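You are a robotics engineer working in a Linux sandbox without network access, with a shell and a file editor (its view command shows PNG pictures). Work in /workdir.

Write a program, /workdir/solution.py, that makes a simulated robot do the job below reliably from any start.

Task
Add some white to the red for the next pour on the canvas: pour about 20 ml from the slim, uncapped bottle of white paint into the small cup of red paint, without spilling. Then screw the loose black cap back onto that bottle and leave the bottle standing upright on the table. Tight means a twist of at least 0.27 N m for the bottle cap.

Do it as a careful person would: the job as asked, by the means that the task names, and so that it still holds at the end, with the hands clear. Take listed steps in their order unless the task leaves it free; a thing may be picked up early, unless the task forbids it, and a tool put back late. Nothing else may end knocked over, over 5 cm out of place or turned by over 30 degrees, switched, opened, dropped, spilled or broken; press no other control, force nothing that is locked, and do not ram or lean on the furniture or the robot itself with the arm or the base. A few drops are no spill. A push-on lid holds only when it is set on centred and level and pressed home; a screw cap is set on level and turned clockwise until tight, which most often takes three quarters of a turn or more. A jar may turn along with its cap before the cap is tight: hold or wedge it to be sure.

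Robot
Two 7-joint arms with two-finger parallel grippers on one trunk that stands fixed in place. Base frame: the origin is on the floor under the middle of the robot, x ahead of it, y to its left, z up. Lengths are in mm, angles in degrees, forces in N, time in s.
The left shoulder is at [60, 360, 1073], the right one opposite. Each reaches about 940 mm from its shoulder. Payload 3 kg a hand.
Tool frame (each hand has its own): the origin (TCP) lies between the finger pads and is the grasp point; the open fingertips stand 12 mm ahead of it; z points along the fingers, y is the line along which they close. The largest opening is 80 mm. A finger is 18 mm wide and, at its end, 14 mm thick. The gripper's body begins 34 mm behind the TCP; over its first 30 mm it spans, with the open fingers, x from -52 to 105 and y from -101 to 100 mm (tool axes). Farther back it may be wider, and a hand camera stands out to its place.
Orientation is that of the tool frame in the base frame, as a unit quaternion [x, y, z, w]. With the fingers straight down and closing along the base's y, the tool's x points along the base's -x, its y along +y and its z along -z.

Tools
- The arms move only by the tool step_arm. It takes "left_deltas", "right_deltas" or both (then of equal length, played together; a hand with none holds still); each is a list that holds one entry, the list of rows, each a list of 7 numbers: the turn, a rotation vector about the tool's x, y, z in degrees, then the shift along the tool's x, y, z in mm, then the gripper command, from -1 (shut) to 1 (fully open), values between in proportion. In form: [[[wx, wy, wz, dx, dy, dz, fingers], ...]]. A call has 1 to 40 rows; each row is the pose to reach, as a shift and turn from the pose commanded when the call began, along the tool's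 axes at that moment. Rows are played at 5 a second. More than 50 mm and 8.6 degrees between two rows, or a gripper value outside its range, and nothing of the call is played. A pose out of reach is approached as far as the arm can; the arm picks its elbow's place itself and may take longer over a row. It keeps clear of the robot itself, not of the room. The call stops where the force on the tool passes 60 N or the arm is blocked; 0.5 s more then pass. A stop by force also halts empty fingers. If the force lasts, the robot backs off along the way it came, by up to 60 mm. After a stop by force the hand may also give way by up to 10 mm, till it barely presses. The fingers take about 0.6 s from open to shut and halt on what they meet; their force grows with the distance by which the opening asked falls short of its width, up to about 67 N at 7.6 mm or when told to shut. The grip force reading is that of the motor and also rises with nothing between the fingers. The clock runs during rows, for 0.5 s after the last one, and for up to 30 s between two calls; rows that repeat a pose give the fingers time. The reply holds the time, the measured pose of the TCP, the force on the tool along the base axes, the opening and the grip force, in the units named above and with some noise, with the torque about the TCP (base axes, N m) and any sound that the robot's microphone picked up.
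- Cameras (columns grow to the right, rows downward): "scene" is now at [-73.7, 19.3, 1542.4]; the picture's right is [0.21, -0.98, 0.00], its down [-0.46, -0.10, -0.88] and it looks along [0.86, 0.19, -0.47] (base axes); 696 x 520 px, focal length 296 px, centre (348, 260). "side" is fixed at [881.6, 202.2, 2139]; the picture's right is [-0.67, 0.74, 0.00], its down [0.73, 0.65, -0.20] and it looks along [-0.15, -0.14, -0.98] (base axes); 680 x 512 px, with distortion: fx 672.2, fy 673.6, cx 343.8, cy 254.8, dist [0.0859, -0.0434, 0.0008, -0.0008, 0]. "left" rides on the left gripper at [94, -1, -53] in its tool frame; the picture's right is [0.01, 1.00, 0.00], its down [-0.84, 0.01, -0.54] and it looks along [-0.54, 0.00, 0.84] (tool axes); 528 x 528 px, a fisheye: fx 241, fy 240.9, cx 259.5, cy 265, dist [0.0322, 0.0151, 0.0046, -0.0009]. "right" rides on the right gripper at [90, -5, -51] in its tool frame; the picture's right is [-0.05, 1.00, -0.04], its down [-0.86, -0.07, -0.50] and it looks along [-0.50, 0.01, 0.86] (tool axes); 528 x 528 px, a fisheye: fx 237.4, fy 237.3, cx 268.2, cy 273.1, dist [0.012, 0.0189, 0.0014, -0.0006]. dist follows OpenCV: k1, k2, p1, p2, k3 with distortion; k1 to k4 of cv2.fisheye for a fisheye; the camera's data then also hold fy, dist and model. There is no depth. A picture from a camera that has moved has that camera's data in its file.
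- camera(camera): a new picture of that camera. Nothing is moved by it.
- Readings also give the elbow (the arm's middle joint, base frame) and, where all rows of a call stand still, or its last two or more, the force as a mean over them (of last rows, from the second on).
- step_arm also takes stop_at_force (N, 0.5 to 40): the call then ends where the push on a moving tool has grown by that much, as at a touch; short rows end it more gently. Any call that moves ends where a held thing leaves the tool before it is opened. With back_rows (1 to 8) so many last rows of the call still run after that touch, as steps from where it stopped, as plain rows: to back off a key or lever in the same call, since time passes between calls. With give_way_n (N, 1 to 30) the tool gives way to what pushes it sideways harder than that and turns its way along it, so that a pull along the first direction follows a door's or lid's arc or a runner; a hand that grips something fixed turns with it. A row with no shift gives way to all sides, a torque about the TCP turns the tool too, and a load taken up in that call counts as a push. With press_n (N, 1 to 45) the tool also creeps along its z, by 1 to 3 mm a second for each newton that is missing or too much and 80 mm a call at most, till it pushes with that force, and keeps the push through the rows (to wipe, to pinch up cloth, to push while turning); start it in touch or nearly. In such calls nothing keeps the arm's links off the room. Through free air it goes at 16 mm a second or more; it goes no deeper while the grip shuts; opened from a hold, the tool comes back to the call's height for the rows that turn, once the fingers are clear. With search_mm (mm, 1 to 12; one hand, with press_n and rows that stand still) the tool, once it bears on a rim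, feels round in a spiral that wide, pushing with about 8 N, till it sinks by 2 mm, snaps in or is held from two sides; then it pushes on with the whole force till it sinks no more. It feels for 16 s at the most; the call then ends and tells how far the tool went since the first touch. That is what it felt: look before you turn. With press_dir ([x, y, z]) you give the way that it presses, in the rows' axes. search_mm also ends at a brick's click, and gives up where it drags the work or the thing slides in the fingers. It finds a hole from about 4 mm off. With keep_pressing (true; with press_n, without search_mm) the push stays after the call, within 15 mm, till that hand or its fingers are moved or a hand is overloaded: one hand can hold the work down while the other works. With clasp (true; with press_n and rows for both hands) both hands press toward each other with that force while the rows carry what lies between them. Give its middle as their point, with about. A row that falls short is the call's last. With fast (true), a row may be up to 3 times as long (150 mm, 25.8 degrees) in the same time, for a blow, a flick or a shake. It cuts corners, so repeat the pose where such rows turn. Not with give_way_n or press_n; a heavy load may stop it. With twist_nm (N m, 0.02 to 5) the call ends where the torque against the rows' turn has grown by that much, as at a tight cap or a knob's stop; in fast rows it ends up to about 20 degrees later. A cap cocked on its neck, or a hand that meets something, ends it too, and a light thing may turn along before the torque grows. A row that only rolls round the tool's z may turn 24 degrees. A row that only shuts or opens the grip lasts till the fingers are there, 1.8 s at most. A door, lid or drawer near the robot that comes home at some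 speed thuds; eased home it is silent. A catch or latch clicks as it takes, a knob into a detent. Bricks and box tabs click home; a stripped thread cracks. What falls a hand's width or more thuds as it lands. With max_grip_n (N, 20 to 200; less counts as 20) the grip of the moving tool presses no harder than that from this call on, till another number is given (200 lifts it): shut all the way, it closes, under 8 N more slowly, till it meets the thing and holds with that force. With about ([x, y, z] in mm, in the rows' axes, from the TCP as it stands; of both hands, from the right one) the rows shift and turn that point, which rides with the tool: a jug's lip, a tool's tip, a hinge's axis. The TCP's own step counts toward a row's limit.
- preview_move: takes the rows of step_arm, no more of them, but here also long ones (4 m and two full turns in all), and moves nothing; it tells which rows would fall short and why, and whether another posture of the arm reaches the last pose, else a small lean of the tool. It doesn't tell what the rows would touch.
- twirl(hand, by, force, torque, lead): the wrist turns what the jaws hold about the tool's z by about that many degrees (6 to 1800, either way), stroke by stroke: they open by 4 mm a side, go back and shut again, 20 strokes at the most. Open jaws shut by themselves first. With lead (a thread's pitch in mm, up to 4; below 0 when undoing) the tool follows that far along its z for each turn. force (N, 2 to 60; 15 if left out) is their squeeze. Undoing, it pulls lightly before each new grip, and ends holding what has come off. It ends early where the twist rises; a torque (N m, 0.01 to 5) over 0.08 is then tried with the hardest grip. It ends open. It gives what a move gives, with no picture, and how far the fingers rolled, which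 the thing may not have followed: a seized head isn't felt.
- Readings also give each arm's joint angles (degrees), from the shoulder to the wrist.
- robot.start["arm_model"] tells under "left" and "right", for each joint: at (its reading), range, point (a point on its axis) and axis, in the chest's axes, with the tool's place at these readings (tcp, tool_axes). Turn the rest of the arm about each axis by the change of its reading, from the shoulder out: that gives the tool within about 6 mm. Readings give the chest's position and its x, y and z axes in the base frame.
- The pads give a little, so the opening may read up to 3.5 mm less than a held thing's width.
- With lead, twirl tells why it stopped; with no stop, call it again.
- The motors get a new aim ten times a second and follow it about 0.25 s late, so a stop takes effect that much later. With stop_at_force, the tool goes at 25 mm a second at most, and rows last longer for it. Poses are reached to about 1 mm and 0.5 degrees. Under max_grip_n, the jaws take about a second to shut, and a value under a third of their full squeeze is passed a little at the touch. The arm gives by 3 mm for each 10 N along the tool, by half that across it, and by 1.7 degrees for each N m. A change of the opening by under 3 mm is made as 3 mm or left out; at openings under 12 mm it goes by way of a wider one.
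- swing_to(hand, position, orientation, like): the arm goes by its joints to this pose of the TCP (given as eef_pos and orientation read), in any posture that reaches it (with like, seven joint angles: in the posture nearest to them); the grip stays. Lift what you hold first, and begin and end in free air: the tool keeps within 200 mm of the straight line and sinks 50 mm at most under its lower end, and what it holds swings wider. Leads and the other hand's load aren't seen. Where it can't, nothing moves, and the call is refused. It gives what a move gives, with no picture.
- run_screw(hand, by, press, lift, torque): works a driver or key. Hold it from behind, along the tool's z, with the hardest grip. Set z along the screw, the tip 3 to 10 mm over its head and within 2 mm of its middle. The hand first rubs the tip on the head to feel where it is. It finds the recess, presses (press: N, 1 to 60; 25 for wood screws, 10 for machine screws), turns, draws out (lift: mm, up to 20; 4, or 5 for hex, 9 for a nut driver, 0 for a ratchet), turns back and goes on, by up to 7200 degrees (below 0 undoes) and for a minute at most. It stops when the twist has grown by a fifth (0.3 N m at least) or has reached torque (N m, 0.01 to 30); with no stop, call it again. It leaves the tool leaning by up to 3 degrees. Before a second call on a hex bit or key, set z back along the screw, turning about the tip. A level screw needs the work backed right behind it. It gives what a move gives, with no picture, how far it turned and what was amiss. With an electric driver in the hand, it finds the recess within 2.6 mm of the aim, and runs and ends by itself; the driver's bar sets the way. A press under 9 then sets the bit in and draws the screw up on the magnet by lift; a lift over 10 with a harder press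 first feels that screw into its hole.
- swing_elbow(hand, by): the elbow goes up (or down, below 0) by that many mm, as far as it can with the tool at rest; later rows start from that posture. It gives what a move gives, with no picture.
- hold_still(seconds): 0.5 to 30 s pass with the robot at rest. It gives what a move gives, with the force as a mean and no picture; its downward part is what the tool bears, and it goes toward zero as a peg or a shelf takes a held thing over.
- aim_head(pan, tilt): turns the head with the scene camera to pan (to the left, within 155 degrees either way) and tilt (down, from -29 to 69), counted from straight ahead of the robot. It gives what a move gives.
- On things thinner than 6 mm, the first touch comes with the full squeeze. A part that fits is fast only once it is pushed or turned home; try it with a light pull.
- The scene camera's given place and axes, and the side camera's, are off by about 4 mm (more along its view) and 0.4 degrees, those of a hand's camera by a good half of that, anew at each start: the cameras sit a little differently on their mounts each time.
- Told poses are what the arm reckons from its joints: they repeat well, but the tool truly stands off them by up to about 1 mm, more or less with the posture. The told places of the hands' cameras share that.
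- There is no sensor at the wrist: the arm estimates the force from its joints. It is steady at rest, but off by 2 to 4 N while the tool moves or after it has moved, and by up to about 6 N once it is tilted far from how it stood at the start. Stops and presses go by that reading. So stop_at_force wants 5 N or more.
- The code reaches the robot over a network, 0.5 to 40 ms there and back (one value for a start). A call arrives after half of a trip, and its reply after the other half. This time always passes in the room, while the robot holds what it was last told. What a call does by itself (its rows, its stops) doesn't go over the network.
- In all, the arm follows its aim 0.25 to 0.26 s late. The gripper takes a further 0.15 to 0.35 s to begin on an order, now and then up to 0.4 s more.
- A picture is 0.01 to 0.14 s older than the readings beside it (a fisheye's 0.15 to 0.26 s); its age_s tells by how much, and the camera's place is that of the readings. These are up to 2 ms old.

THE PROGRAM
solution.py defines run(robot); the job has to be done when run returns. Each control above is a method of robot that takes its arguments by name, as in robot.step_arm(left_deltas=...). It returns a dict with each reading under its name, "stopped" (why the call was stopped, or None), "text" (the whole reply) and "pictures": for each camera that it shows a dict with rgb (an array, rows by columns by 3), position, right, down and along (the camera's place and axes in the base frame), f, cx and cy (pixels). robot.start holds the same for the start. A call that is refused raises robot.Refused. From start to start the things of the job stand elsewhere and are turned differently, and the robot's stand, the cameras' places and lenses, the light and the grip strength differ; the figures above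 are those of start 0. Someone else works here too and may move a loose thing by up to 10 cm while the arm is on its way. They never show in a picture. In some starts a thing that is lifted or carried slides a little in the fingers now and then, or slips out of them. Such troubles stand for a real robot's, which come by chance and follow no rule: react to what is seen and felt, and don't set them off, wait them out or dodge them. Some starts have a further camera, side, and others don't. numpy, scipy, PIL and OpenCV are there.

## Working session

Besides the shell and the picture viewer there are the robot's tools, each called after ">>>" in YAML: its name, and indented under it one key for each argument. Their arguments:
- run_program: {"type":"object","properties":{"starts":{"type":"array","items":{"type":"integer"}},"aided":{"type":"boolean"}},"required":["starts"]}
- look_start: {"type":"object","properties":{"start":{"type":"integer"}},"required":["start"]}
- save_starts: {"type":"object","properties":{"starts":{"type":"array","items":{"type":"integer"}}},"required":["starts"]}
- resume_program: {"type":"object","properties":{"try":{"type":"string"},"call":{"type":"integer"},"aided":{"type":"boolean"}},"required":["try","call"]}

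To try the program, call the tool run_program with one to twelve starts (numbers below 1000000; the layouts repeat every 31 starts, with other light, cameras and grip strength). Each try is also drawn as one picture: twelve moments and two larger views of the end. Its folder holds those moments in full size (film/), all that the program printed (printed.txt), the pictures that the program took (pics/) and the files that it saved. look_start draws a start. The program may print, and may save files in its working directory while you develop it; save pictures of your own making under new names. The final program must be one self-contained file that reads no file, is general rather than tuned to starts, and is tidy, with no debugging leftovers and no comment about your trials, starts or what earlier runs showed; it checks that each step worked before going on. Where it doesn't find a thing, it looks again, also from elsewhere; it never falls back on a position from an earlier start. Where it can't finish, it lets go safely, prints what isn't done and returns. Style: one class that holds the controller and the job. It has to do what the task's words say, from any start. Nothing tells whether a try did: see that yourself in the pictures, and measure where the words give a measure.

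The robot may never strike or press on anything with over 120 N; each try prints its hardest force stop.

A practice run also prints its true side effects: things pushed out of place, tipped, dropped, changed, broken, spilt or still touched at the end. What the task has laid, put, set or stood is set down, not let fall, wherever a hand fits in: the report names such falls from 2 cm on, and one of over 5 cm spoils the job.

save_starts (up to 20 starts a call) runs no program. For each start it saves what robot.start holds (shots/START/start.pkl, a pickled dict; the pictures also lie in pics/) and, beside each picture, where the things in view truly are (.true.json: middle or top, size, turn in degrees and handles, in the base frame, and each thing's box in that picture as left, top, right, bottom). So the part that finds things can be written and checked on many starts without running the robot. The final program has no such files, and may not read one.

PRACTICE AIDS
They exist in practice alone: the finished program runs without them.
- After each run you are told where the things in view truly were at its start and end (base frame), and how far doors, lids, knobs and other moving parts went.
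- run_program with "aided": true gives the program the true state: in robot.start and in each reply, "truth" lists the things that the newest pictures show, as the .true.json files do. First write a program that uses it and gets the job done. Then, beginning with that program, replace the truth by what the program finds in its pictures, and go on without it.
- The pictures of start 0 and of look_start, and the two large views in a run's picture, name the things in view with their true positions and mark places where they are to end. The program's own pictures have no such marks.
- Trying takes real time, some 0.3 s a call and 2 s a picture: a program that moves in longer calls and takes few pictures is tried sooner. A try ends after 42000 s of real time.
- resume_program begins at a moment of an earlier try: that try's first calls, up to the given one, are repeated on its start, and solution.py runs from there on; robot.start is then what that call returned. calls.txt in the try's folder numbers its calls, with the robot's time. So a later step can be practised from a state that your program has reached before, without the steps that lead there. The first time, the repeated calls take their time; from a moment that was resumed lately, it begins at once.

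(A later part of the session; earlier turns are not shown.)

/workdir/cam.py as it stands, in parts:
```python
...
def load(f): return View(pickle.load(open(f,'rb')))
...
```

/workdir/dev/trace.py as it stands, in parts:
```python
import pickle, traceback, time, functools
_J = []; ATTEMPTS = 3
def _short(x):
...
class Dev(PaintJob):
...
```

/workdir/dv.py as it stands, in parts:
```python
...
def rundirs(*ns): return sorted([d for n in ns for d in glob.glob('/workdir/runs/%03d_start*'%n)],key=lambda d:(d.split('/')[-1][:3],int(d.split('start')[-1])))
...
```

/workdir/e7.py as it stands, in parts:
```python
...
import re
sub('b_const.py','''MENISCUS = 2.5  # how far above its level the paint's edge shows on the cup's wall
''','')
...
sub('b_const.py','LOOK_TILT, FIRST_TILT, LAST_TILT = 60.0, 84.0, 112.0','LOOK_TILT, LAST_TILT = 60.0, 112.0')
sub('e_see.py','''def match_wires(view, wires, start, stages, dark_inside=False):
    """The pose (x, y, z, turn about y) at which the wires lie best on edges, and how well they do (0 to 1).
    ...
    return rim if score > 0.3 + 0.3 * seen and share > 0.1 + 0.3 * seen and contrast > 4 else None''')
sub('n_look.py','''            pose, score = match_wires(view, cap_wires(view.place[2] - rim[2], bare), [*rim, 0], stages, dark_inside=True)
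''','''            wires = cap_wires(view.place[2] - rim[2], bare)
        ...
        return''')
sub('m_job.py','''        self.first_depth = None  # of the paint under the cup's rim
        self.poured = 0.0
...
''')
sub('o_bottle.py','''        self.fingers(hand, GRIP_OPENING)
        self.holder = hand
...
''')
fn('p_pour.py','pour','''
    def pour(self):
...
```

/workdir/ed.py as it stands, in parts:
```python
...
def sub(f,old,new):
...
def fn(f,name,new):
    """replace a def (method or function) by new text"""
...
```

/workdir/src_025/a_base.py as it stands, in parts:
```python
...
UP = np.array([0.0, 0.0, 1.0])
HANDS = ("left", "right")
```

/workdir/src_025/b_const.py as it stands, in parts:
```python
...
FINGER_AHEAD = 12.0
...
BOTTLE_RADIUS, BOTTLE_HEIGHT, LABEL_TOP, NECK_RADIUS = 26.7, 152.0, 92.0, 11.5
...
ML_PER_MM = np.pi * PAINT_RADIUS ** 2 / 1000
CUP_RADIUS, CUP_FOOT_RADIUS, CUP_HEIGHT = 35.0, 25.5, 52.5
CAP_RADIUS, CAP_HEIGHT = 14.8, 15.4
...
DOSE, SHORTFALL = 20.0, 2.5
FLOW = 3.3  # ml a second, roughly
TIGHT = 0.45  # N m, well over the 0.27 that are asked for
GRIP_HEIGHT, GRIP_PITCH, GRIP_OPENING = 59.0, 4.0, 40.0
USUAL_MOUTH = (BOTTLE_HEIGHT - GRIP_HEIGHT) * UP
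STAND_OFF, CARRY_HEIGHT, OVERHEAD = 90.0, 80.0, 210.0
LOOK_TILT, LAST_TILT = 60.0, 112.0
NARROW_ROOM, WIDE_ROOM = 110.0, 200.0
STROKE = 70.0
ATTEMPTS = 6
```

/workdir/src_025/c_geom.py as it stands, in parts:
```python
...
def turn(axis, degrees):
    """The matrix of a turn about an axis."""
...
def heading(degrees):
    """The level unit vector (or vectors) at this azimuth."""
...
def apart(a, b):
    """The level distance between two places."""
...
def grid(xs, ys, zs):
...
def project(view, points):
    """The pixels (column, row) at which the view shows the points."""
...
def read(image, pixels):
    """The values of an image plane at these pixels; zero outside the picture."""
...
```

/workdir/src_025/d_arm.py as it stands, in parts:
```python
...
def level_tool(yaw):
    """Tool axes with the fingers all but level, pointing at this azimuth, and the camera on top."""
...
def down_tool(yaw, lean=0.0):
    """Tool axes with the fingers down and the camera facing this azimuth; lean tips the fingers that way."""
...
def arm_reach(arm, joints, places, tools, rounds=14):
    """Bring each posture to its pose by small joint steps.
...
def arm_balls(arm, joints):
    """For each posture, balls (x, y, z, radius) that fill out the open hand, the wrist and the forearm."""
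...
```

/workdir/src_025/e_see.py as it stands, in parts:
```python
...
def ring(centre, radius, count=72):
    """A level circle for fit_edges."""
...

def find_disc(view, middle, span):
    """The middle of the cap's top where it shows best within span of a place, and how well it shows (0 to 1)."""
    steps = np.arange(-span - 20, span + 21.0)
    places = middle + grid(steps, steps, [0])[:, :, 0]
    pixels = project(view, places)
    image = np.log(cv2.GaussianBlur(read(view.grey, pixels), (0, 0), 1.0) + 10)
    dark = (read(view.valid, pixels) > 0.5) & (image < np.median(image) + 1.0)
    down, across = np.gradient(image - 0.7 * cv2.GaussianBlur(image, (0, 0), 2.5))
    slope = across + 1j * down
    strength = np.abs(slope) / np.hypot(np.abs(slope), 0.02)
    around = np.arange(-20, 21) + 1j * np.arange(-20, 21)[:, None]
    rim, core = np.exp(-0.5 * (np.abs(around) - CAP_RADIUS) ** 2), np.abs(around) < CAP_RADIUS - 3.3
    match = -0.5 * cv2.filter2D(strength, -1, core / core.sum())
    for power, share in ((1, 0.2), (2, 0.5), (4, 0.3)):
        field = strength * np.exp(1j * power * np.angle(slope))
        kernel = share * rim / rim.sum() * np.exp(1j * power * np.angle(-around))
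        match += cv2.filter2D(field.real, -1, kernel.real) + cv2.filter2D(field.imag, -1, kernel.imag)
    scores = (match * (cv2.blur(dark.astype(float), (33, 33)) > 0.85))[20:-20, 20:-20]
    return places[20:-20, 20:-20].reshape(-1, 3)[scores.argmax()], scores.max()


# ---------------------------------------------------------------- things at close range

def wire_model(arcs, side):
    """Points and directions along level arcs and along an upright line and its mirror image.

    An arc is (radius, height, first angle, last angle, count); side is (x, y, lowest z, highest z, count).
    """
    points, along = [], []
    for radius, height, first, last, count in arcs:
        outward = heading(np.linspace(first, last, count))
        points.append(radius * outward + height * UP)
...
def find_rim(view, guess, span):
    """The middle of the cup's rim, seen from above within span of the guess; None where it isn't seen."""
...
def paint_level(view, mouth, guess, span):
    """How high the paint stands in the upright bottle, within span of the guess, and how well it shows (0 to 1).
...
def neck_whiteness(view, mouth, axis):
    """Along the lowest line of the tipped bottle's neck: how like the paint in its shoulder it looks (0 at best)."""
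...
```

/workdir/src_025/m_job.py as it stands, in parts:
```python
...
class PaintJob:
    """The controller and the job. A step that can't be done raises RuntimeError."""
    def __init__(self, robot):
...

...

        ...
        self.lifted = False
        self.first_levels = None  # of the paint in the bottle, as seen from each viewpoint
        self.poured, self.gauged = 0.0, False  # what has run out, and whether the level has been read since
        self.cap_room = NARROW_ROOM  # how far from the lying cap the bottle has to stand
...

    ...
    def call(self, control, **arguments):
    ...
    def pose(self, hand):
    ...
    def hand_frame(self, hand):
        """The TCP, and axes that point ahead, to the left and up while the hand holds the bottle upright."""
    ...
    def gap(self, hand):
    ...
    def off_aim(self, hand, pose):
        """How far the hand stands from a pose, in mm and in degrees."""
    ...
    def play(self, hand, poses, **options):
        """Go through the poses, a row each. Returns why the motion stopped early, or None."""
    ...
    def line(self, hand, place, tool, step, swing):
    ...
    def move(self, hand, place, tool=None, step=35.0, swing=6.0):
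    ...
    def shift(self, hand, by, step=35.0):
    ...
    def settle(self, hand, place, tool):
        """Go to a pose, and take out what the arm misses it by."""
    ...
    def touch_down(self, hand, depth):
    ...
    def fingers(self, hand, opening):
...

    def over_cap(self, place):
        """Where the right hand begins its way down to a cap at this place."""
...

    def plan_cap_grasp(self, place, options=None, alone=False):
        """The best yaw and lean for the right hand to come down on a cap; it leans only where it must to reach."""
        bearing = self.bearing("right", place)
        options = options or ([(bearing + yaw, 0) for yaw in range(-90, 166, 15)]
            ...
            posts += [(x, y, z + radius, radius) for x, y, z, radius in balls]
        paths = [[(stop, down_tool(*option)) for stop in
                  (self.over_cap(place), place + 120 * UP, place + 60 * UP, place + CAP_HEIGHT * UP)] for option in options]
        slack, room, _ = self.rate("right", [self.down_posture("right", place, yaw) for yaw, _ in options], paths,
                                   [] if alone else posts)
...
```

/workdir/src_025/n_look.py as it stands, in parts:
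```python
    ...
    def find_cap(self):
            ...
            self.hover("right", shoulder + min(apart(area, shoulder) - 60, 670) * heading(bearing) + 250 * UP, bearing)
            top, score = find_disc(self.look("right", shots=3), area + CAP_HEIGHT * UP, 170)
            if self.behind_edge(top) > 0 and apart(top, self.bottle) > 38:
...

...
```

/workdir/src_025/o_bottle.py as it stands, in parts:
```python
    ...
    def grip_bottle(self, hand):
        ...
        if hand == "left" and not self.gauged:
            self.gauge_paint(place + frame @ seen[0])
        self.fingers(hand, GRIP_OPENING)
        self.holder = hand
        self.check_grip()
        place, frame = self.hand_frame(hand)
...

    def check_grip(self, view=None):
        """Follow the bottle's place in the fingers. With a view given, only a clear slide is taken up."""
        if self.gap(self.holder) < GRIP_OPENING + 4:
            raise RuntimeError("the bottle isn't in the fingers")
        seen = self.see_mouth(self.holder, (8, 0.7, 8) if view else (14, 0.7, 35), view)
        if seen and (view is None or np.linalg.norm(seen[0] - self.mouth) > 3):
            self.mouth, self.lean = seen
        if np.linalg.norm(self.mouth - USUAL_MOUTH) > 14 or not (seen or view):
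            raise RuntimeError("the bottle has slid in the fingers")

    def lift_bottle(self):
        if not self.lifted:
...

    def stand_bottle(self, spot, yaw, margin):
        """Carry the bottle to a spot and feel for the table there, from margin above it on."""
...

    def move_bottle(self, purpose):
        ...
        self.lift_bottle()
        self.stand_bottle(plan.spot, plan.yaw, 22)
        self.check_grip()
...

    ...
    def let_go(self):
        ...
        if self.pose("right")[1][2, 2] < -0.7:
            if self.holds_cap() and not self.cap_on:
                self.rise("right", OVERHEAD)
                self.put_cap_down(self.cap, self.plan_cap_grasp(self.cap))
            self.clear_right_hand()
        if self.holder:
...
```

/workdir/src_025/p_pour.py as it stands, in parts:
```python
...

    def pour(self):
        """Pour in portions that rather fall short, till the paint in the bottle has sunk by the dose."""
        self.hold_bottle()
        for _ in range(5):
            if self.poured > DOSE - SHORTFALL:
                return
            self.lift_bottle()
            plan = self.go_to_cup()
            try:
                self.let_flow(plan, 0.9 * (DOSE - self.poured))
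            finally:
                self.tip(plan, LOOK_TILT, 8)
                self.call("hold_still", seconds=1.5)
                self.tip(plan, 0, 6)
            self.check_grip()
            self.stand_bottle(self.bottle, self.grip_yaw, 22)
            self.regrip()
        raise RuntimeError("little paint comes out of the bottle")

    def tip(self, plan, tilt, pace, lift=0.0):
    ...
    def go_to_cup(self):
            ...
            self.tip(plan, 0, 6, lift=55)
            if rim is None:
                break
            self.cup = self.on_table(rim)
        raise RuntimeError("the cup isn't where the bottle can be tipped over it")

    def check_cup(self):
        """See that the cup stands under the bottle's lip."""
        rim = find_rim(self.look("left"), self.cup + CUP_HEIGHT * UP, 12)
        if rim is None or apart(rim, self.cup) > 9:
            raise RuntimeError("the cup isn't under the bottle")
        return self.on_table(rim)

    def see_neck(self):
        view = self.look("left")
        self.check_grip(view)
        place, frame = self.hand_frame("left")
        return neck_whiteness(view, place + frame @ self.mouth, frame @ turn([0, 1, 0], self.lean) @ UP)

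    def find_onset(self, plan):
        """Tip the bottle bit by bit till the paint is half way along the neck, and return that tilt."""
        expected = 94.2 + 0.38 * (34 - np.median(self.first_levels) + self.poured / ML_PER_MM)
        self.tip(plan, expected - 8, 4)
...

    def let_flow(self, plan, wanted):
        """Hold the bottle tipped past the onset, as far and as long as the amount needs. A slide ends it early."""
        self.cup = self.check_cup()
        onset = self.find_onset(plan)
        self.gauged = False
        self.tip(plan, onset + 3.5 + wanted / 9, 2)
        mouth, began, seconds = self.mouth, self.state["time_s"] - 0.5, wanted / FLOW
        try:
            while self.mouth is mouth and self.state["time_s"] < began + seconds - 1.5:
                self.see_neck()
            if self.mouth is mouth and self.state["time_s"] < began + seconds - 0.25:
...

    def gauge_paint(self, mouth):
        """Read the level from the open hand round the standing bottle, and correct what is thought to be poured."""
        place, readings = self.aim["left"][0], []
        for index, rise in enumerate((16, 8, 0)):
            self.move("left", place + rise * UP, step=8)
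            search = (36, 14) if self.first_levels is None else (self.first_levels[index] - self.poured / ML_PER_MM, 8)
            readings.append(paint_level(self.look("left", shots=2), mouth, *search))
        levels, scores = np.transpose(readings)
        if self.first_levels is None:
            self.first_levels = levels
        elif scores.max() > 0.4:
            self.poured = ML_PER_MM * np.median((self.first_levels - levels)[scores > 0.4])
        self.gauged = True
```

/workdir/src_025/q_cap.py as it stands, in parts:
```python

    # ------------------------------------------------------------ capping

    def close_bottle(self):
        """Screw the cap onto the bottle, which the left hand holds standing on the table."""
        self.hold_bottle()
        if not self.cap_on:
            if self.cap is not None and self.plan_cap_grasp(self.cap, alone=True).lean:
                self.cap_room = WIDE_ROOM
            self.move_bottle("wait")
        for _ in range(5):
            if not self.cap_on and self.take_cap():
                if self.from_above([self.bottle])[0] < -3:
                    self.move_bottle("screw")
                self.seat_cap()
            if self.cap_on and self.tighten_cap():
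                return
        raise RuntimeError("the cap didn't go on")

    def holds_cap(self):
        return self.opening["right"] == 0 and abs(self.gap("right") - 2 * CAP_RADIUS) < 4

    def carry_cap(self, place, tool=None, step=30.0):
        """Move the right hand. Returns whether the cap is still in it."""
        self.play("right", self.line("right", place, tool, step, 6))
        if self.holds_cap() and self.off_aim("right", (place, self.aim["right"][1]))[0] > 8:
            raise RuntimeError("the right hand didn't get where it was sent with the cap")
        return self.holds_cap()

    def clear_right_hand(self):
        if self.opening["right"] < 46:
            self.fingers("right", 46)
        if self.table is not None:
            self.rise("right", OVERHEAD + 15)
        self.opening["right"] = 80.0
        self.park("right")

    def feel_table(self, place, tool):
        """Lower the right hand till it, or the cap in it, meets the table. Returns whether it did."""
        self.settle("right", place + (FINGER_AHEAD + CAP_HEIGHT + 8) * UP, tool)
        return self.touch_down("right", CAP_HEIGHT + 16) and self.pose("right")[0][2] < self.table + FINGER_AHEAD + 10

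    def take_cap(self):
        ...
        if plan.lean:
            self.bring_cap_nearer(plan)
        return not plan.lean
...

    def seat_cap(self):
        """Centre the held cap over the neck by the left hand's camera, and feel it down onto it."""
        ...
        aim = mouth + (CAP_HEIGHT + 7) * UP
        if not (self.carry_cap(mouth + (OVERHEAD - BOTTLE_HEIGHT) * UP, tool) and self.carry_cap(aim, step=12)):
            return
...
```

```bash
cd /workdir && cat > e1.py <<'E'
from ed import *
# ---- constants
sub('b_const.py','''FLOW = 3.3  # ml a second, roughly
''','''USUAL_LEVEL = 34.0
ML_PER_DEGREE, FLOW_TIME = 4.5, 5.5  # what runs out in this many seconds for each degree of tilt
''')
sub('b_const.py','STAND_OFF, CARRY_HEIGHT, OVERHEAD = 90.0, 80.0, 210.0','STAND_OFF, CARRY_HEIGHT, OVERHEAD, HANDOVER_HEIGHT = 90.0, 80.0, 210.0, 300.0')
sub('b_const.py','ATTEMPTS = 6','ATTEMPTS = 10')
# ---- cap finder
fn('e_see.py','find_disc','''
def find_disc(view, middle, span):
    """Look for the lying cap within span of a place: upright it shows as a plain disc, upturned as a thin ring.

    Returns the middle of its upper face, how well it shows (0 to 1), and whether it is upturned.
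    """
    steps = np.arange(-span - 20, span + 21.0)
    places = middle + grid(steps, steps, [0])[:, :, 0]
    pixels = project(view, places)
    image = np.log(cv2.GaussianBlur(read(view.grey, pixels), (0, 0), 1.0) + 10)
    dark = (read(view.valid, pixels) > 0.5) & (image < np.median(image) + 1.0)
    down, across = np.gradient(image - 0.7 * cv2.GaussianBlur(image, (0, 0), 2.5))
    slope = across + 1j * down
    strength = np.abs(slope) / np.hypot(np.abs(slope), 0.02)
    around = np.arange(-20, 21) + 1j * np.arange(-20, 21)[:, None]

    def circle(radius, power):
        weights = np.exp(-0.5 * (np.abs(around) - radius) ** 2)
        field = strength * np.exp(1j * power * np.angle(slope))
        kernel = weights / weights.sum() * np.exp(1j * power * np.angle(-around))
        return cv2.filter2D(field.real, -1, kernel.real) + cv2.filter2D(field.imag, -1, kernel.imag)

    outer, inner = ([circle(radius, power) for power in (1, 2, 4)] for radius in (CAP_RADIUS, CAP_RADIUS - 2.4))
    core = np.abs(around) < CAP_RADIUS - 3.3
    upright = 0.2 * outer[0] + 0.5 * outer[1] + 0.3 * outer[2] - 0.5 * cv2.filter2D(strength, -1, core / core.sum())
    upturned = 0.5 * np.minimum(outer[0], -inner[0]) + 0.25 * (inner[1] + inner[2]) - 0.15
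    allowed = (cv2.blur(dark.astype(float), (33, 33)) > 0.85) & (np.abs(places - middle).max(-1) < span + 0.5)
    scores = np.maximum(upright, upturned) * allowed
    best = np.unravel_index(scores.argmax(), scores.shape)
    return places[best], scores[best], upturned[best] > upright[best]
''')
sub('n_look.py','top, score = find_disc(','top, score, _ = find_disc(')
# ---- state and planners
sub('m_job.py','''        self.first_levels = None  # of the paint in the bottle, as seen from each viewpoint
''','''        self.first_levels = {}  # of the paint in the bottle, by the height that they were seen from
        self.portions = 0
''')
fn('m_job.py','over_cap','''
    def over_cap(self, hand, place):
        """Where the hand begins its way down to a cap at this place."""
        return place + OVERHEAD * UP - 30 * heading(self.bearing(hand, place))
''')
sub('m_job.py','''    def plan_cap_grasp(self, place, options=None, alone=False):
        """The best yaw and lean for the right hand to come down on a cap; it leans only where it must to reach."""
        bearing = self.bearing("right", place)''','''    def plan_cap_grasp(self, hand, place, options=None, alone=False):
        """The best yaw and lean for the hand to come down on a cap; it leans only where it must to reach."""
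        bearing = self.bearing(hand, place)''')
sub('m_job.py','''        paths = [[(stop, down_tool(*option)) for stop in
                  (self.over_cap(place), place + 120 * UP, place + 60 * UP, place + CAP_HEIGHT * UP)] for option in options]
        slack, room, _ = self.rate("right", [self.down_posture("right", place, yaw) for yaw, _ in options], paths,''','''        stops = (self.over_cap(hand, place), place + 120 * UP, place + 60 * UP, place + CAP_HEIGHT * UP)
        paths = [[(stop, down_tool(*option)) for stop in stops] for option in options]
        slack, room, _ = self.rate(hand, [self.down_posture(hand, place, yaw) for yaw, _ in options], paths,''')
# ---- bottle
fn('o_bottle.py','check_grip','''
    def check_grip(self, view=None):
        """Follow the bottle's place in the fingers. In a view of the tipped bottle, only a clear slide counts."""
        if self.gap(self.holder) < GRIP_OPENING + 4:
            raise RuntimeError("the bottle isn't in the fingers")
        seen = self.see_mouth(self.holder, (8, 0.7, 8) if view else (14, 0.7, 16), view)
        if np.linalg.norm(seen[0] - USUAL_MOUTH) > 14 if seen else view is None:
            raise RuntimeError("the bottle has slid in the fingers")
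        if seen and (view is None or np.linalg.norm(seen[0] - self.mouth) > 3):
            self.mouth, self.lean = seen
''')
fn('o_bottle.py','stand_bottle','''
    def stand_bottle(self, spot, yaw, sag=0.0):
        """Carry the bottle to a spot and feel for the table there. It may hang lower than is known by up to sag."""
        hand, place = self.holder, spot + BOTTLE_HEIGHT * UP - turn(UP, yaw) @ self.mouth
        above = place + (CARRY_HEIGHT + (sag if apart(place, self.aim[hand][0]) > 20 else 0)) * UP
        self.rise(hand, above[2] - self.table)
        self.move(hand, above, level_tool(yaw), step=30)
        self.move(hand, place + (sag + 22) * UP, step=20)
        for _ in range(2):
            touched = self.touch_down(hand, self.aim[hand][0][2] - place[2] + 8)
            if touched and self.pose(hand)[0][2] - place[2] < sag + 8:
                self.bottle, self.grip_yaw, self.lifted = spot, yaw, False
                return
        self.move(hand, above, step=20)
        raise RuntimeError("the bottle didn't come down on the table")
''')
sub('o_bottle.py','self.stand_bottle(plan.spot, plan.yaw, 22)','self.stand_bottle(plan.spot, plan.yaw)')
fn('o_bottle.py','let_go','''
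    def clear_hand(self, hand):
        """Take the hand away from what it has let go of."""
        if self.opening[hand] < 46:
            self.fingers(hand, 46)
        if self.pose(hand)[1][2, 2] > -0.7:
            self.back_off(hand)
            self.rise(hand, GRIP_HEIGHT + OVERHEAD)
        elif self.table is not None:
            self.rise(hand, OVERHEAD + 15)
        self.opening[hand] = 80.0
        self.park(hand)

    def let_go(self):
        """Set down what the hands hold and take them out of the way, the one that comes from above first."""
        for hand in sorted(HANDS, key=lambda hand: self.pose(hand)[1][2, 2]):
            if self.holds_cap(hand) and not self.cap_on:
                self.put_cap_down(hand)
            if hand == self.holder:
                if self.lifted and self.gap(hand) > GRIP_OPENING + 4:
                    self.stand_bottle(self.bottle, self.grip_yaw, sag=55)
                self.release_bottle()
            self.clear_hand(hand)
''')
# ---- pour
fn('p_pour.py','pour','''
    def pour(self):
        """Pour in portions that rather fall short, till the paint in the bottle has sunk by the dose."""
        self.hold_bottle()
        while self.poured < DOSE - SHORTFALL:
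            if self.portions == 5:
                raise RuntimeError("little paint comes out of the bottle")
            self.lift_bottle()
            plan = self.go_to_cup()
            try:
                self.let_flow(plan, DOSE - 0.5 - self.poured)
            finally:
                self.tip(plan, LOOK_TILT, 8)
                self.call("hold_still", seconds=1.5)
                self.tip(plan, 0, 6)
            self.check_grip()
            self.stand_bottle(self.bottle, self.grip_yaw)
            self.regrip()
''')
sub('p_pour.py','''            if rim is None:
                break
            self.cup = self.on_table(rim)
''','''            if rim is None:
                break
            self.cup = self.on_table(rim)
            rest = self.plan_stand("left", self.wrist_side, "regrasp")
            self.bottle, self.grip_yaw = rest.spot, rest.yaw
''')
fn('p_pour.py','check_cup','''
    def check_cup(self):
        """See that the cup stands under the bottle's lip."""
        view = self.look("left")
        self.check_grip(view)
        rim = find_rim(view, self.cup + CUP_HEIGHT * UP, 12)
        if rim is None or apart(rim, self.cup) > 9:
            raise RuntimeError("the cup isn't under the bottle")
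        return self.on_table(rim)
''')
fn('p_pour.py','see_neck','''
    def see_neck(self):
        view, (place, frame) = self.look("left"), self.hand_frame("left")
        return neck_whiteness(view, place + frame @ self.mouth, frame @ turn([0, 1, 0], self.lean) @ UP)

    def level(self):
        """How high the paint is thought to stand in the upright bottle."""
        return np.median(list(self.first_levels.values()) or USUAL_LEVEL) - self.poured / ML_PER_MM
''')
sub('p_pour.py','(34 - np.median(self.first_levels) + self.poured / ML_PER_MM)','(USUAL_LEVEL - self.level())')
fn('p_pour.py','let_flow','''
    def let_flow(self, plan, wanted):
        """Tip the bottle as far past the onset as the amount needs, and a bit more for each portion that fell short."""
        self.cup = self.check_cup()
        tilt = self.find_onset(plan) + 1 + 0.5 * self.portions + wanted / ML_PER_DEGREE
        self.portions, self.gauged = self.portions + 1, False
        self.tip(plan, tilt, 2)
        self.call("hold_still", seconds=FLOW_TIME)
        self.poured += wanted
''')
fn('p_pour.py','gauge_paint','''
    def gauge_paint(self, mouth):
        """Read the level from the open hand round the standing bottle, and correct what is thought to be poured."""
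        place, levels = self.aim["left"][0], {}
        for height in (16, 8, 0):
            self.move("left", place + height * UP, step=8)
            level, score = paint_level(self.look("left", shots=2), mouth, self.level(), 6 if self.portions else 15)
            if score > 0.48:
                levels[height] = level
        drops = [first - levels[height] for height, first in self.first_levels.items() if height in levels]
        if not self.portions:
            self.first_levels = levels
        elif drops:
            self.poured = ML_PER_MM * np.median(drops)
        self.gauged = True
''')
# ---- cap
s=open('src/q_cap.py').read()
head='''
    # ------------------------------------------------------------ capping

    def close_bottle(self):
        """Screw the cap onto the bottle with the right hand."""
        self.steady_bottle()
        for _ in range(6):
            if not self.cap_on and self.take_cap():
                if self.from_above([self.bottle])[0] < -3:
                    self.move_bottle("screw")
                self.seat_cap()
            if self.cap_on and self.tighten_cap():
                return
        raise RuntimeError("the cap didn't go on")

    def steady_bottle(self):
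        """Have the left hand hold the bottle on the table, out of the way of the lying cap."""
        self.hold_bottle()
        if not self.cap_on:
            if self.cap is not None and self.plan_cap_grasp("right", self.cap, alone=True).lean:
                self.cap_room = max(self.cap_room, WIDE_ROOM)
            self.move_bottle("wait")

    def holds_cap(self, hand):
        return self.opening[hand] == 0 and abs(self.gap(hand) - 2 * CAP_RADIUS) < 4

    def carry_cap(self, hand, place, tool=None, step=30.0):
        """Move the hand. Returns whether the cap is still in it."""
        self.play(hand, self.line(hand, place, tool, step, 6))
        if self.holds_cap(hand) and self.off_aim(hand, (place, self.aim[hand][1]))[0] > 8:
            raise RuntimeError(f"the {hand} hand didn't get where it was sent with the cap")
        return self.holds_cap(hand)

    def feel_table(self, hand, place, tool):
        """Lower the hand till it, or the cap in it, meets the table. Returns whether it did."""
        self.settle(hand, place + (FINGER_AHEAD + CAP_HEIGHT + 8) * UP, tool)
        return self.touch_down(hand, CAP_HEIGHT + 16) and self.pose(hand)[0][2] < self.table + FINGER_AHEAD + 10

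    def take_cap(self):
        """Pick up the cap. Returns whether the right hand holds it by its top, fingers straight down."""
        self.rise("right", OVERHEAD)
        self.opening["right"] = 80.0
        self.find_cap()
        if self.cap is None:
            raise RuntimeError("the cap isn't to be seen")
        plan = self.plan_cap_grasp("right", self.cap)
        if plan.merit < -3:
            self.park("right")
            self.cap_room = max(self.cap_room + 30, WIDE_ROOM)
            self.move_bottle("wait")
            return False
        tool = down_tool(plan.yaw, plan.lean)
        self.move("right", self.over_cap("right", self.cap), tool)
        self.move("right", self.cap + 120 * UP)
        top, score, upturned = find_disc(self.look("right", shots=2), self.cap + CAP_HEIGHT * UP, 15)
        if score < 0.25:
            return False
        self.cap, self.opening["right"] = self.on_table(top), 56.0
        if not self.feel_table("right", self.cap, tool):
            return False
        self.settle("right", np.array([*self.cap[:2], self.pose("right")[0][2] + 4]), tool)
        self.fingers("right", 0)
        if not (self.holds_cap("right") and self.carry_cap("right", self.cap + 120 * UP, step=15)
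                and self.carry_cap("right", self.over_cap("right", self.cap))):
            self.fingers("right", 56)
            return False
        if plan.lean:
            self.put_cap_down("right", [(plan.yaw, plan.lean)])
        elif upturned:
            self.turn_cap_over()
        return not (plan.lean or upturned)

    def put_cap_down(self, hand, options=None):
        """Put the cap on a spot where the right hand can come straight down on it, its old place if that will do."""
        spots = np.vstack([self.cap, self.free_spots])
        spots = spots[(apart(spots, self.bottle) > 105) & (apart(spots, self.cup) > 90)]
        reach = np.maximum(apart(spots, self.arms["right"].points[0]), apart(spots, self.arms[hand].points[0]))
        for spot in spots[np.argsort(reach * (apart(spots, self.cap) > 0))[:120:3]]:
            plan, again = self.plan_cap_grasp(hand, spot, options), self.plan_cap_grasp("right", spot)
            if min(plan.merit, again.merit) > 0 and not again.lean and (options or not plan.lean):
                break
        else:
            raise RuntimeError("there is no room to take the cap from above")
        self.rise(hand, OVERHEAD)
        if self.aim[hand][1][2, 2] > -0.7:
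            self.hover(hand, self.meeting_point(), plan.yaw)
        tool, self.cap = down_tool(plan.yaw, plan.lean), spot
        if all(self.carry_cap(hand, stop, tool) for stop in (self.over_cap(hand, spot), spot + 120 * UP, spot + 40 * UP)):
            self.feel_table(hand, spot, tool)
            self.release(hand)
        self.fingers(hand, 56)

    def meeting_point(self):
        return self.on_table(self.edge[0] + 60 * self.edge[1]) + HANDOVER_HEIGHT * UP

    def turn_cap_over(self):
        """The left hand takes the upturned cap out of the right one by its top, and puts it down the right way up."""
        self.clear_hand(self.release_bottle())
        self.rise("right", HANDOVER_HEIGHT)
        place, giving = self.meeting_point(), down_tool(90, 90) @ turn(UP, 180)
        taking = giving @ turn([1, 0, 0], 180) @ turn(UP, ROLL)
        try:
            for hand, start, tool in (("right", place, giving), ("left", place + STAND_OFF * giving[:, 2], taking)):
                posture, _ = arm_reach(self.arms[hand], self.level_posture(hand, start, -1)[None], start[None], tool[None], 30)
                self.swing(hand, start, tool, posture[0])
            self.opening["left"] = 56.0
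            self.settle("left", self.pose("right")[0] + (2 * FINGER_AHEAD + 8 - CAP_HEIGHT) * giving[:, 2], taking)
            self.fingers("left", 0)
        finally:
            idle = "right" if self.holds_cap("left") else "left"
            self.fingers(idle, 56)
            self.shift(idle, -STAND_OFF * self.aim[idle][1][:, 2])
            self.clear_hand(idle)
        self.let_go()
        self.steady_bottle()

'''
tail=s[s.index('    def seat_cap'):]
tail=tail.replace('''        if not (self.carry_cap(mouth + (OVERHEAD - BOTTLE_HEIGHT) * UP, tool) and self.carry_cap(aim, step=12)):''','''        if not (self.carry_cap("right", mouth + (OVERHEAD - BOTTLE_HEIGHT) * UP, tool)
                and self.carry_cap("right", aim, step=12)):''').replace('self.holds_cap()','self.holds_cap("right")').replace('self.clear_right_hand()','self.clear_hand("right")')
open('src/q_cap.py','w').write(head+tail)
E
python e1.py && cat > t1.py <<'E'
from dv import *
st=pickle.load(open('shots/7/start.pkl','rb'))
j=PaintJob(SimpleNamespace(start=st))
print(level_tool(90), down_tool(90,90), down_tool(-90,-90),sep='\n')
import re
E=[re.search(r'front_edge \((.*)\)',open(d+'/log.txt').read()) for d in rundirs(18,19,25)]; print(sorted(set(e[1][1:4] for e in E if e)))
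giving=down_tool(-90,-90)
for x in (640,700,760,800):
  for y in (50,0):
    p=np.array([x,y,1100.]); o=[]
    q,s=arm_reach(j.arms['right'],j.level_posture('right',p,-1)[None],p[None],giving[None],30); o+=[q[0].round(),s.round()]
    for roll in (90,-90):
        t=giving@turn([1,0,0],180)@turn(UP,roll); pl=p+[0,90,0]
        q,s=arm_reach(j.arms['left'],j.level_posture('left',pl,-1)[None],pl[None],t[None],30); q2,s2=arm_reach(j.arms['left'],q,(p+[0,16,0])[None],t[None],30); b=arm_balls(j.arms['left'],q2)[0]; o+=[q[0].round(),s.round(),s2.round(),int((b[:,2]-b[:,3]).min())]
    q,s=arm_reach(j.arms['left'],np.array([[0.0, 0, 0, 110, 0, 70, 0]]),p[None],down_tool(45)[None]); 
    print(x,y,*o,s.round())
E
python t1.py
```

```text
[[ 0.    1.    0.  ]
 [ 0.07 -0.    1.  ]
 [ 1.    0.   -0.07]]
[[-0. -1.  0.]
 [-0.  0.  1.]
 [-1.  0. -0.]]
[[-0.  1. -0.]
 [ 0.  0.  1.]
 [ 1.  0. -0.]]
['614', '618', '624', '626', '646', '648', '650', '652', '654', '664', '682', '684', '686', '688', '700', '706']
640 50 [ 22.  23.   0. 105. 104.  73.  50.] [60.] [ 10.  17. -10. 114.  93.  91. -41.] [60.] [61.] 992 [ -0.  17.   2. 114.  91.  89. 119.] [-99.] [-99.] 997 [43.]
640 0 [ 17.  21.  -0. 109. 101.  77.  49.] [63.] [ 16.  18. -10. 114.  96.  87. -41.] [60.] [63.] 992 [  2.  18.   6. 113.  94.  83. 119.] [-99.] [-99.] 997 [39.]
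700 50 [ 20.  32.   0.  92. 101.  74.  55.] [63.] [  9.  27. -10. 101.  94.  92. -37.] [70.] [67.] 992 [ -0.  26.   2. 101.  90.  88. 119.] [-99.] [-99.] 1000 [43.]
700 0 [15. 30. -0. 96. 99. 78. 54.] [65.] [ 14.  27. -10. 100.  97.  88. -37.] [67.] [64.] 992 [  2.  27.   6. 100.  92.  83. 119.] [-99.] [-99.] 1000 [33.]
760 50 [18. 43.  0. 74. 99. 74. 61.] [46.] [  8.  37. -10.  85.  95.  93. -31.] [57.] [55.] 992 [ -0.  37.   2.  85.  90.  88. 119.] [-99.] [-99.] 1003 [8.]
760 0 [14. 40.  0. 79. 97. 78. 60.] [51.] [ 13.  38. -10.  84.  98.  89. -31.] [56.] [52.] 992 [  2.  37.   5.  84.  91.  83. 119.] [-99.] [-99.] 1004 [-99.]
800 50 [17. 53. -0. 59. 97. 74. 68.] [31.] [  7.  45. -10.  72.  96.  93. -27.] [44.] [42.] 992 [  0.  45.   2.  72.  89.  88. 119.] [-99.] [-99.] 1007 [-99.]
800 0 [13. 49.  0. 65. 95. 78. 65.] [37.] [ 12.  46. -10.  71.  98.  89. -26.] [43.] [38.] 992 [  3.  46.   4.  71.  90.  84. 119.] [-99.] [-99.] 1008 [-99.]
```

```bash
cd /workdir && cat > e2.py <<'E'
from ed import *
sub('q_cap.py','''        place, giving = self.meeting_point(), down_tool(90, 90) @ turn(UP, 180)
        taking = giving @ turn([1, 0, 0], 180) @ turn(UP, ROLL)
''','''        place, giving = self.meeting_point(), down_tool(-90, -90)
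        taking = giving @ turn([1, -1, 0], 180)
''')
sub('q_cap.py','self.edge[0] + 60 * self.edge[1]','self.edge[0] + 30 * self.edge[1]')
E
python e2.py && sed -i 's/bring_cap_nearer/turn_cap_over steady_bottle clear_hand/; s/_J = \[\]; ATTEMPTS = 3/_J = []; ATTEMPTS = 5/' dev/trace.py && cat > dev/nopour.py <<'E'

def _no_flow(s, plan, wanted): s.poured = 20; s.portions = 1; s.gauged = False
Dev.let_flow = _no_flow
E
cat > dev/flip.py <<'E'

_fd = find_disc; _once = [1]
def find_disc(view, middle, span):
    a, b, c = _fd(view, middle, span)
    if span == 15 and _once and not c and not _J[0].plan_cap_grasp('right', _J[0].cap).lean: _once.pop(); c = True
    return a, b, c
def _skip(s): s.hold_bottle(); s.poured = 20
Dev.pour = _skip
Dev.gauge_paint = lambda s, m: None
E
cat src/*.py dev/trace.py dev/flip.py > solution.py; python -c "import solution"; python -m pyflakes --version 2>/dev/null; grep -n "clear_right_hand\|holds_cap()\|FLOW\b" src/*.py; cat smoke.py | head -30
```

```text
import dv,pickle,os,numpy as np
import solution as S
M=dv.metas('/workdir/runs/023_start27'); st=pickle.load(open('/workdir/shots/27/start.pkl','rb')); os.chdir('/tmp/smoke')
class Rb:
    start=st; Refused=KeyError; t=0; m=None
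    def r(s,dt): s.t+=dt; return {**s.m['st'],'time_s':s.t,'text':'','pictures':{'left':dv.picture(s.m)},'truth':list(s.m['truth'].values())}
    def hold_still(s,seconds): return s.r(seconds)
    def camera(s,camera): return s.r(0.3)
rb=Rb(); j=S.Weigh(rb); j.camera_offsets=dv.offsets(M); j.colour_casts={'left':np.ones(3)}
rb.m=m=dv.get(M,'left','grip_bottle'); j.call('hold_still',seconds=1); j.move=lambda *a,**k:None
p,F=j.hand_frame('left'); seen=j.see_mouth('left',(10,6,8)); j.gauge_paint(p+F@seen[0]); j.gauge_paint(p+F@seen[0])
P=[m for m in M if m['tag']=='see_paint'][:14]
for k in('cup','table','mouth','lean','holder'): setattr(j,k,P[1]['job'][k])
def tip(plan,tilt,pace): rb.m=min(P,key=lambda m:abs(np.degrees(np.arccos((dv.tpose(m,'left')[1]@S.level_tool(0).T)[2,2]))-tilt))
j.tip=tip; tip(0,60,0); j.let_flow(None,18); print(j.poured); print(open('log.txt').read()[-2600:])
```

>>> run_program:
  starts: [31,34,42,45,51,60]
  aided: true

```text
start 31: the program ran to its end; ended at 623 s after 574 calls; force stops 0; side effects: none; picture: runs/029_start31/film.png
truly, at the start (base frame, mm): white paint bottle middle [876.0, 222.0, 881.0], turned -102.0 degrees; red paint cup middle [675.0, 129.0, 831.0], turned 165.0 degrees; bottle cap middle [799.0, -122.0, 812.0], turned -59.0 degrees
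truly, at the end (base frame, mm): white paint bottle middle [756.0, -30.0, 881.0], turned -49.0 degrees; red paint cup middle [675.0, 129.0, 831.0], turned 165.0 degrees
truly, parts that move: scale tare button slides from 0 (shut) to 2 (open) mm: -0 at the start, -0 to -0 on the way, -0 at the end; spray bottle trigger turns from 0 (shut) to 20 (open) degrees: -0 at the start, -0 to -0 on the way, -0 at the end; orange pot lid turns from 0 (shut) to 130 (open) degrees: -0 at the start, -0 to -0 on the way, -0 at the end
Setback in screwing the cap on: the cap isn't to be seen
Setback in screwing the cap on: the right hand didn't get where it was sent (out of reach)
Setback in screwing the cap on: the cap isn't to be seen
Setback in screwing the cap on: the cap isn't to be seen
Setback in screwing the cap on: the cap isn't to be seen
Not done: screwing the cap on, leaving the bottle standing (about 20 ml poured).

start 34: the program ran to its end; ended at 289 s after 197 calls; force stops 0; side effects: none; picture: runs/029_start34/film.png
truly, at the start (base frame, mm): white paint bottle middle [763.0, -169.0, 870.0], turned -5.0 degrees; red paint cup middle [869.0, -4.0, 820.0], turned -41.0 degrees; bottle cap middle [788.0, -240.0, 801.0], turned -100.0 degrees
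truly, at the end (base frame, mm): white paint bottle middle [771.0, -45.0, 870.0], turned 12.0 degrees; red paint cup middle [869.0, -4.0, 820.0], turned -41.0 degrees
truly, parts that move: scale tare button slides from 0 (shut) to 2 (open) mm: -0 at the start, -0 to -0 on the way, -0 at the end; spray bottle trigger turns from 0 (shut) to 20 (open) degrees: -0 at the start, -0 to -0 on the way, -0 at the end; orange pot lid turns from 0 (shut) to 130 (open) degrees: -0 at the start, -0 to -0 on the way, -0 at the end
Setback in screwing the cap on: it found no way there; nothing moved
Done: about 20 ml poured, the cap is tight and the bottle stands.

start 42: the program ran to its end; ended at 314 s after 203 calls; force stops 0; side effects: none; picture: runs/029_start42/film.png
truly, at the start (base frame, mm): white paint bottle middle [710.0, 51.0, 871.0], turned 130.0 degrees; red paint cup middle [793.0, 80.0, 821.0], turned 126.0 degrees; bottle cap middle [765.0, -193.0, 803.0], turned -153.0 degrees; scale tare button middle [883.0, -123.0, 814.0], slid to -0.0 (shut 0.0, open 2.0)
truly, at the end (base frame, mm): white paint bottle middle [739.0, -15.0, 871.0], turned 160.0 degrees; red paint cup middle [793.0, 80.0, 821.0], turned 126.0 degrees
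truly, parts that move: scale tare button slides from 0 (shut) to 2 (open) mm: -0 at the start, -0 to -0 on the way, -0 at the end; spray bottle trigger turns from 0 (shut) to 20 (open) degrees: -0 at the start, -0 to -0 on the way, -0 at the end; orange pot lid turns from 0 (shut) to 130 (open) degrees: -0 at the start, -0 to -0 on the way, -0 at the end
Setback in screwing the cap on: it found no way there; nothing moved
Done: about 20 ml poured, the cap is tight and the bottle stands.

start 45: the program ran to its end; ended at 1006 s after 755 calls; force stops 0; side effects: none; picture: runs/029_start45/film.png
truly, at the start (base frame, mm): white paint bottle middle [801.0, 96.0, 870.0], turned 90.0 degrees; red paint cup middle [749.0, 210.0, 820.0], turned -146.0 degrees; bottle cap middle [826.0, -101.0, 802.0], turned -135.0 degrees
truly, at the end (base frame, mm): white paint bottle middle [742.0, -180.0, 870.0], turned 21.0 degrees; red paint cup middle [748.0, 209.0, 820.0], turned -147.0 degrees
truly, parts that move: scale tare button slides from 0 (shut) to 2 (open) mm: -0 at the start, -0 to -0 on the way, -0 at the end; spray bottle trigger turns from 0 (shut) to 20 (open) degrees: -0 at the start, -0 to -0 on the way, -0 at the end; orange pot lid turns from 0 (shut) to 130 (open) degrees: -0 at the start, -0 to -0 on the way, -0 at the end
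Setback in screwing the cap on: the left hand didn't get where it was sent (out of reach)
Setback in screwing the cap on: the cap didn't go on
Setback in screwing the cap on: the left hand didn't get where it was sent (out of reach)
Setback in screwing the cap on: the left hand didn't get where it was sent (out of reach)
Setback in screwing the cap on: the left hand didn't get where it was sent (out of reach)
Not done: screwing the cap on, leaving the bottle standing (about 20 ml poured).

start 51: the program ran to its end; ended at 342 s after 244 calls; force stops 0; side effects: none; picture: runs/029_start51/film.png
truly, at the start (base frame, mm): white paint bottle middle [848.0, 112.0, 879.0], turned 119.0 degrees; red paint cup middle [832.0, 350.0, 829.0], turned -48.0 degrees; bottle cap middle [856.0, -118.0, 810.0], turned -26.0 degrees
truly, at the end (base frame, mm): white paint bottle middle [786.0, -90.0, 879.0], turned 111.0 degrees; red paint cup middle [832.0, 350.0, 829.0], turned -48.0 degrees
truly, parts that move: scale tare button slides from 0 (shut) to 2 (open) mm: -0 at the start, -0 to -0 on the way, -0 at the end; spray bottle trigger turns from 0 (shut) to 20 (open) degrees: -0 at the start, -0 to -0 on the way, -0 at the end; orange pot lid turns from 0 (shut) to 130 (open) degrees: -0 at the start, -0 to -0 on the way, -0 at the end
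Setback in screwing the cap on: it found no way there; nothing moved
Done: about 20 ml poured, the cap is tight and the bottle stands.

start 60: the program ran to its end; ended at 329 s after 231 calls; force stops 0; side effects: none; picture: runs/029_start60/film.png
truly, at the start (base frame, mm): white paint bottle middle [757.0, 57.0, 873.0], turned -149.0 degrees; red paint cup middle [753.0, 226.0, 823.0], turned 149.0 degrees; bottle cap middle [839.0, -141.0, 804.0], turned -56.0 degrees
truly, at the end (base frame, mm): white paint bottle middle [755.0, 2.0, 873.0], turned -131.0 degrees; red paint cup middle [753.0, 226.0, 823.0], turned 149.0 degrees
truly, parts that move: scale tare button slides from 0 (shut) to 2 (open) mm: -0 at the start, -0 to -0 on the way, -0 at the end; spray bottle trigger turns from 0 (shut) to 20 (open) degrees: -0 at the start, -0 to -0 on the way, -0 at the end
Setback in screwing the cap on: it found no way there; nothing moved
Done: about 20 ml poured, the cap is tight and the bottle stands.
```

```bash
cd /workdir; cat > lc <<'E'
#!/bin/bash
# lc run start from-pattern lines
W=260 /workdir/lg $1 $2 | sed -n "/$3/,\$p" | grep -v "match_wires\|plan_cap_grasp\|touch_down\|check_grip" | sed 's/cup\[[^]]*\] t0 *//; s/ r[0-9]* / /' | awk '/ pic /{k=$0; sub(/^[^[]*/,"",k); if(k==p) next; p=k} {print}' | cut -c1-${W:-150} | head -${4:-50}
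E
chmod +x lc; ./lc 29 34 "> turn_cap_over" 12; echo; ./lc 29 31 "> turn_cap_over" 42; echo; ./lc 29 45 "> turn_cap_over" 60
```

```text
63 79 > turn_cap_over
63 79 > release_bottle
69 84.6 pic 20 left [770.6 -45.1 851.3] 67.50 bottle[770, -45, 870] t0 cap[759, -244, 993] t0
70 86.1   = release_bottle left
70 86.1 > clear_hand left
76 98.8 > clear_hand left
77 100.3 ! turn_cap_over Refused('it found no way there; nothing moved')
77 100.3 ! take_cap Refused('it found no way there; nothing moved')
77 100.3 ! close_bottle Refused('it found no way there; nothing moved')
77 100.3 > let_go
77 100.3 > clear_hand left
78 101 > put_cap_down right

65 80 > turn_cap_over
65 80 > release_bottle
71 85.7 pic 20 left [828.9 196.7 863.3] 67.50 bottle[828, 197, 881] t0 cap[771, -131, 1003] t0
72 87.2   = release_bottle left
72 87.2 > clear_hand left
76 96.1      step_arm ['heard: thud', 'stopped in row 6 (right hand): the held thing left the tool; the commanded pose is now the measured one'] [772.
77 99.4      swing_to ['heard: thud, thud, thud'] [676.3 52.9 1101.3] [-1.3 3.1 -1.2] 0
85 115.1 > clear_hand left
87 120.3 > let_go
87 120.3 > clear_hand left
88 121.5 > clear_hand right
91 127 > steady_bottle
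91 127   = plan_grasp {merit=-21.06 hand=left side=1 yaw=53.91}
91 127   = plan_grasp {merit=25 hand=left side=-1 yaw=-58.09}
91 127   = plan_pour {yaw=17.44 way=-32.56 tilt=0 lift=0 cost=0 merit=25}
91 127   = plan_stand {merit=25 spot=[755 -30 801.7] yaw=24.71}
91 127   = plan_pour {yaw=-83.56 way=-133.56 tilt=0 lift=0 cost=1.25 merit=25}
91 127   = plan_stand {merit=13.10 spot=[740 -240 801.7] yaw=-63.42}
91 127 > take_bottle {merit=13.10 hand=left side=-1 yaw=-58.09}
95 133.8 pic 21 left [783 271.2 990.7] 79.90 bottle[828, 197, 881] t0 
95 133.8   = find_standing ([829.4 195 801.7] 0.60)
95 133.8   = find_standing ([829.4 195 801.7] 0.60)
95 133.8   = find_standing ([829.4 195 801.7] 0.60)
98 137.4 pic 22 left [782.7 272.1 860.4] 79.90 bottle[828, 197, 881] t0 
98 137.4   = find_standing ([829.4 195.1 801.7] 0.57)
98 137.4   = find_standing ([829.5 194.6 801.7] 0.57)
98 137.4   = find_standing ([829.5 194.6 801.7] 0.57)
101 139.7 pic 23 left [800.5 242.1 860.2] 79.90 bottle[828, 197, 881] t0 
101 139.7   = find_standing ([829.2 195 801.7] 0.56)
101 139.7   = find_standing ([830.9 196.2 801.7] 0.50)
101 139.7   = find_standing ([830.9 196.2 801.7] 0.50)
102 141.4 > grip_bottle left
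104 142.4 pic 24 left [829.9 195.7 860.3] 79.90 bottle[828, 197, 881] t0 
111 147.9 pic 25 left [827.9 198.1 861.6] 52.10 bottle[828, 197, 881] t0 
111 147.9 > move_bottle wait
111 147.9   = plan_stand {merit=25 spot=[830 195 801.7] yaw=-66.09}
114 152.3 pic 26 left [827.5 197.9 941.9] 52.10 bottle[828, 197, 961] t0 
114 152.3 > stand_bottle [830 195 801.7] -66.09
117 158.4      step_arm ["stopped in row 14 (left hand): FORCE [831.2 195.2 861.6] [0.5 -0.5 5.8] 51.80
119 159.4 pic 27 left [831.2 195.2 861.6] 51.80 bottle[831, 194, 881] t0 
119 159.4   = take_cap False
119 159.4 > take_cap

94 117.2 > turn_cap_over
94 117.2 > release_bottle
100 123.1 pic 25 left [710.2 89.4 855.1] 65.50 bottle[711, 90, 870] t0 cap[724, -248, 994] t0
101 124.6   = release_bottle left
101 124.6 > clear_hand left
112 150.2 > clear_hand right
114 153.9 > let_go
114 153.9 > clear_hand right
115 155.1 > put_cap_down left
119 164.8 > feel_table left [740 -15 793] <a>
122 169.3      step_arm ["stopped in row 13 (left hand): FORCE [739.8 -15 809.5] [-0.9 -1 -0.2] 29.70
122 169.3   = feel_table True
127 175.4 > clear_hand left
129 181.1 > steady_bottle
129 181.1   = plan_grasp {merit=25 hand=left side=1 yaw=11.45}
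129 181.1   = plan_grasp {merit=-16.18 hand=left side=-1 yaw=-36.55}
129 181.1   = plan_pour {yaw=25.60 way=-24.40 tilt=0 lift=0 cost=0 merit=25}
129 181.1   = plan_stand {merit=25 spot=[755 -15 793] yaw=9.66}
129 181.1 > take_bottle {merit=25 hand=left side=1 yaw=11.45}
133 187.5 pic 26 left [622.1 72 982.7] 79.50
133 187.5   = find_standing ([712.3 88.1 793] 0.77)
133 187.5   = find_standing ([712.4 88.2 793] 0.75)
133 187.5   = find_standing ([712.4 88.2 793] 0.75)
136 190.9 pic 27 left [624.4 70.9 852.5] 79.50
136 190.9   = find_standing ([712.8 89.7 793] 0.68)
136 190.9   = find_standing ([712.7 89.6 793] 0.68)
136 190.9   = find_standing ([712.7 89.6 793] 0.68)
139 193.2 pic 28 left [659.4 78.6 852.2] 79.50
139 193.2   = find_standing ([712.5 89.9 793] 0.61)
139 193.2   = find_standing ([710.8 89.1 793] 0.46)
139 193.2   = find_standing ([710.8 89.1 793] 0.46)
140 194.8 > grip_bottle left
142 195.9 pic 29 left [712.7 90.5 852.2] 79.50
149 201.3 pic 30 left [708 89 853.1] 49.80
149 201.3 > move_bottle wait
149 201.3   = plan_stand {merit=4.21 spot=[755 -225 793] yaw=-18.08}
152 205.4 pic 31 left [708.1 89.5 933.2] 49.80
152 205.4 > stand_bottle [755 -225 793] -18.08
155 213.5      step_arm ["stopped in row 14 (left hand): FORCE [753.5 -224.5 854.5] [-1 -2.2 -2.1] 49.60
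157 214.6 pic 32 left [753.5 -224.5 854.5] 49.30
157 214.6 > regrip
157 214.6 > release_bottle
163 221.3 pic 33 left [752.8 -224.6 854.1] 65.50
164 222.8   = release_bottle left
165 223.6 > grip_bottle left
167 224.6 pic 34 left [754.2 -224.7 852.3] 79.50
172 228.7 pic 35 left [750.9 -223.9 853.7] 49.60
172 228.7   = take_cap False
172 228.7 > take_cap
172 228.7 > find_cap
175 232.8 pic 36 right [657 -56.9 1042.7] 80.10
177 232.8   = find_disc ([742 -14 808.4] 0.45 True)
178 236 > move_bottle wait
178 236   = plan_stand {merit=-7.44 spot=[755 -225 793] yaw=-18.08}
181 240.1 pic 39 left [750.1 -223.3 933.3] 49.60
181 240.1 > stand_bottle [755 -225 793] -18.08
184 245.8      step_arm ["stopped in row 14 (left hand): FORCE [755.1 -225.6 853.6] [1.6 -1.9 -3] 49.60
186 246.8 pic 40 left [755 -225.6 853.7] 49.60
186 246.8   = take_cap False
186 246.8 > take_cap
```

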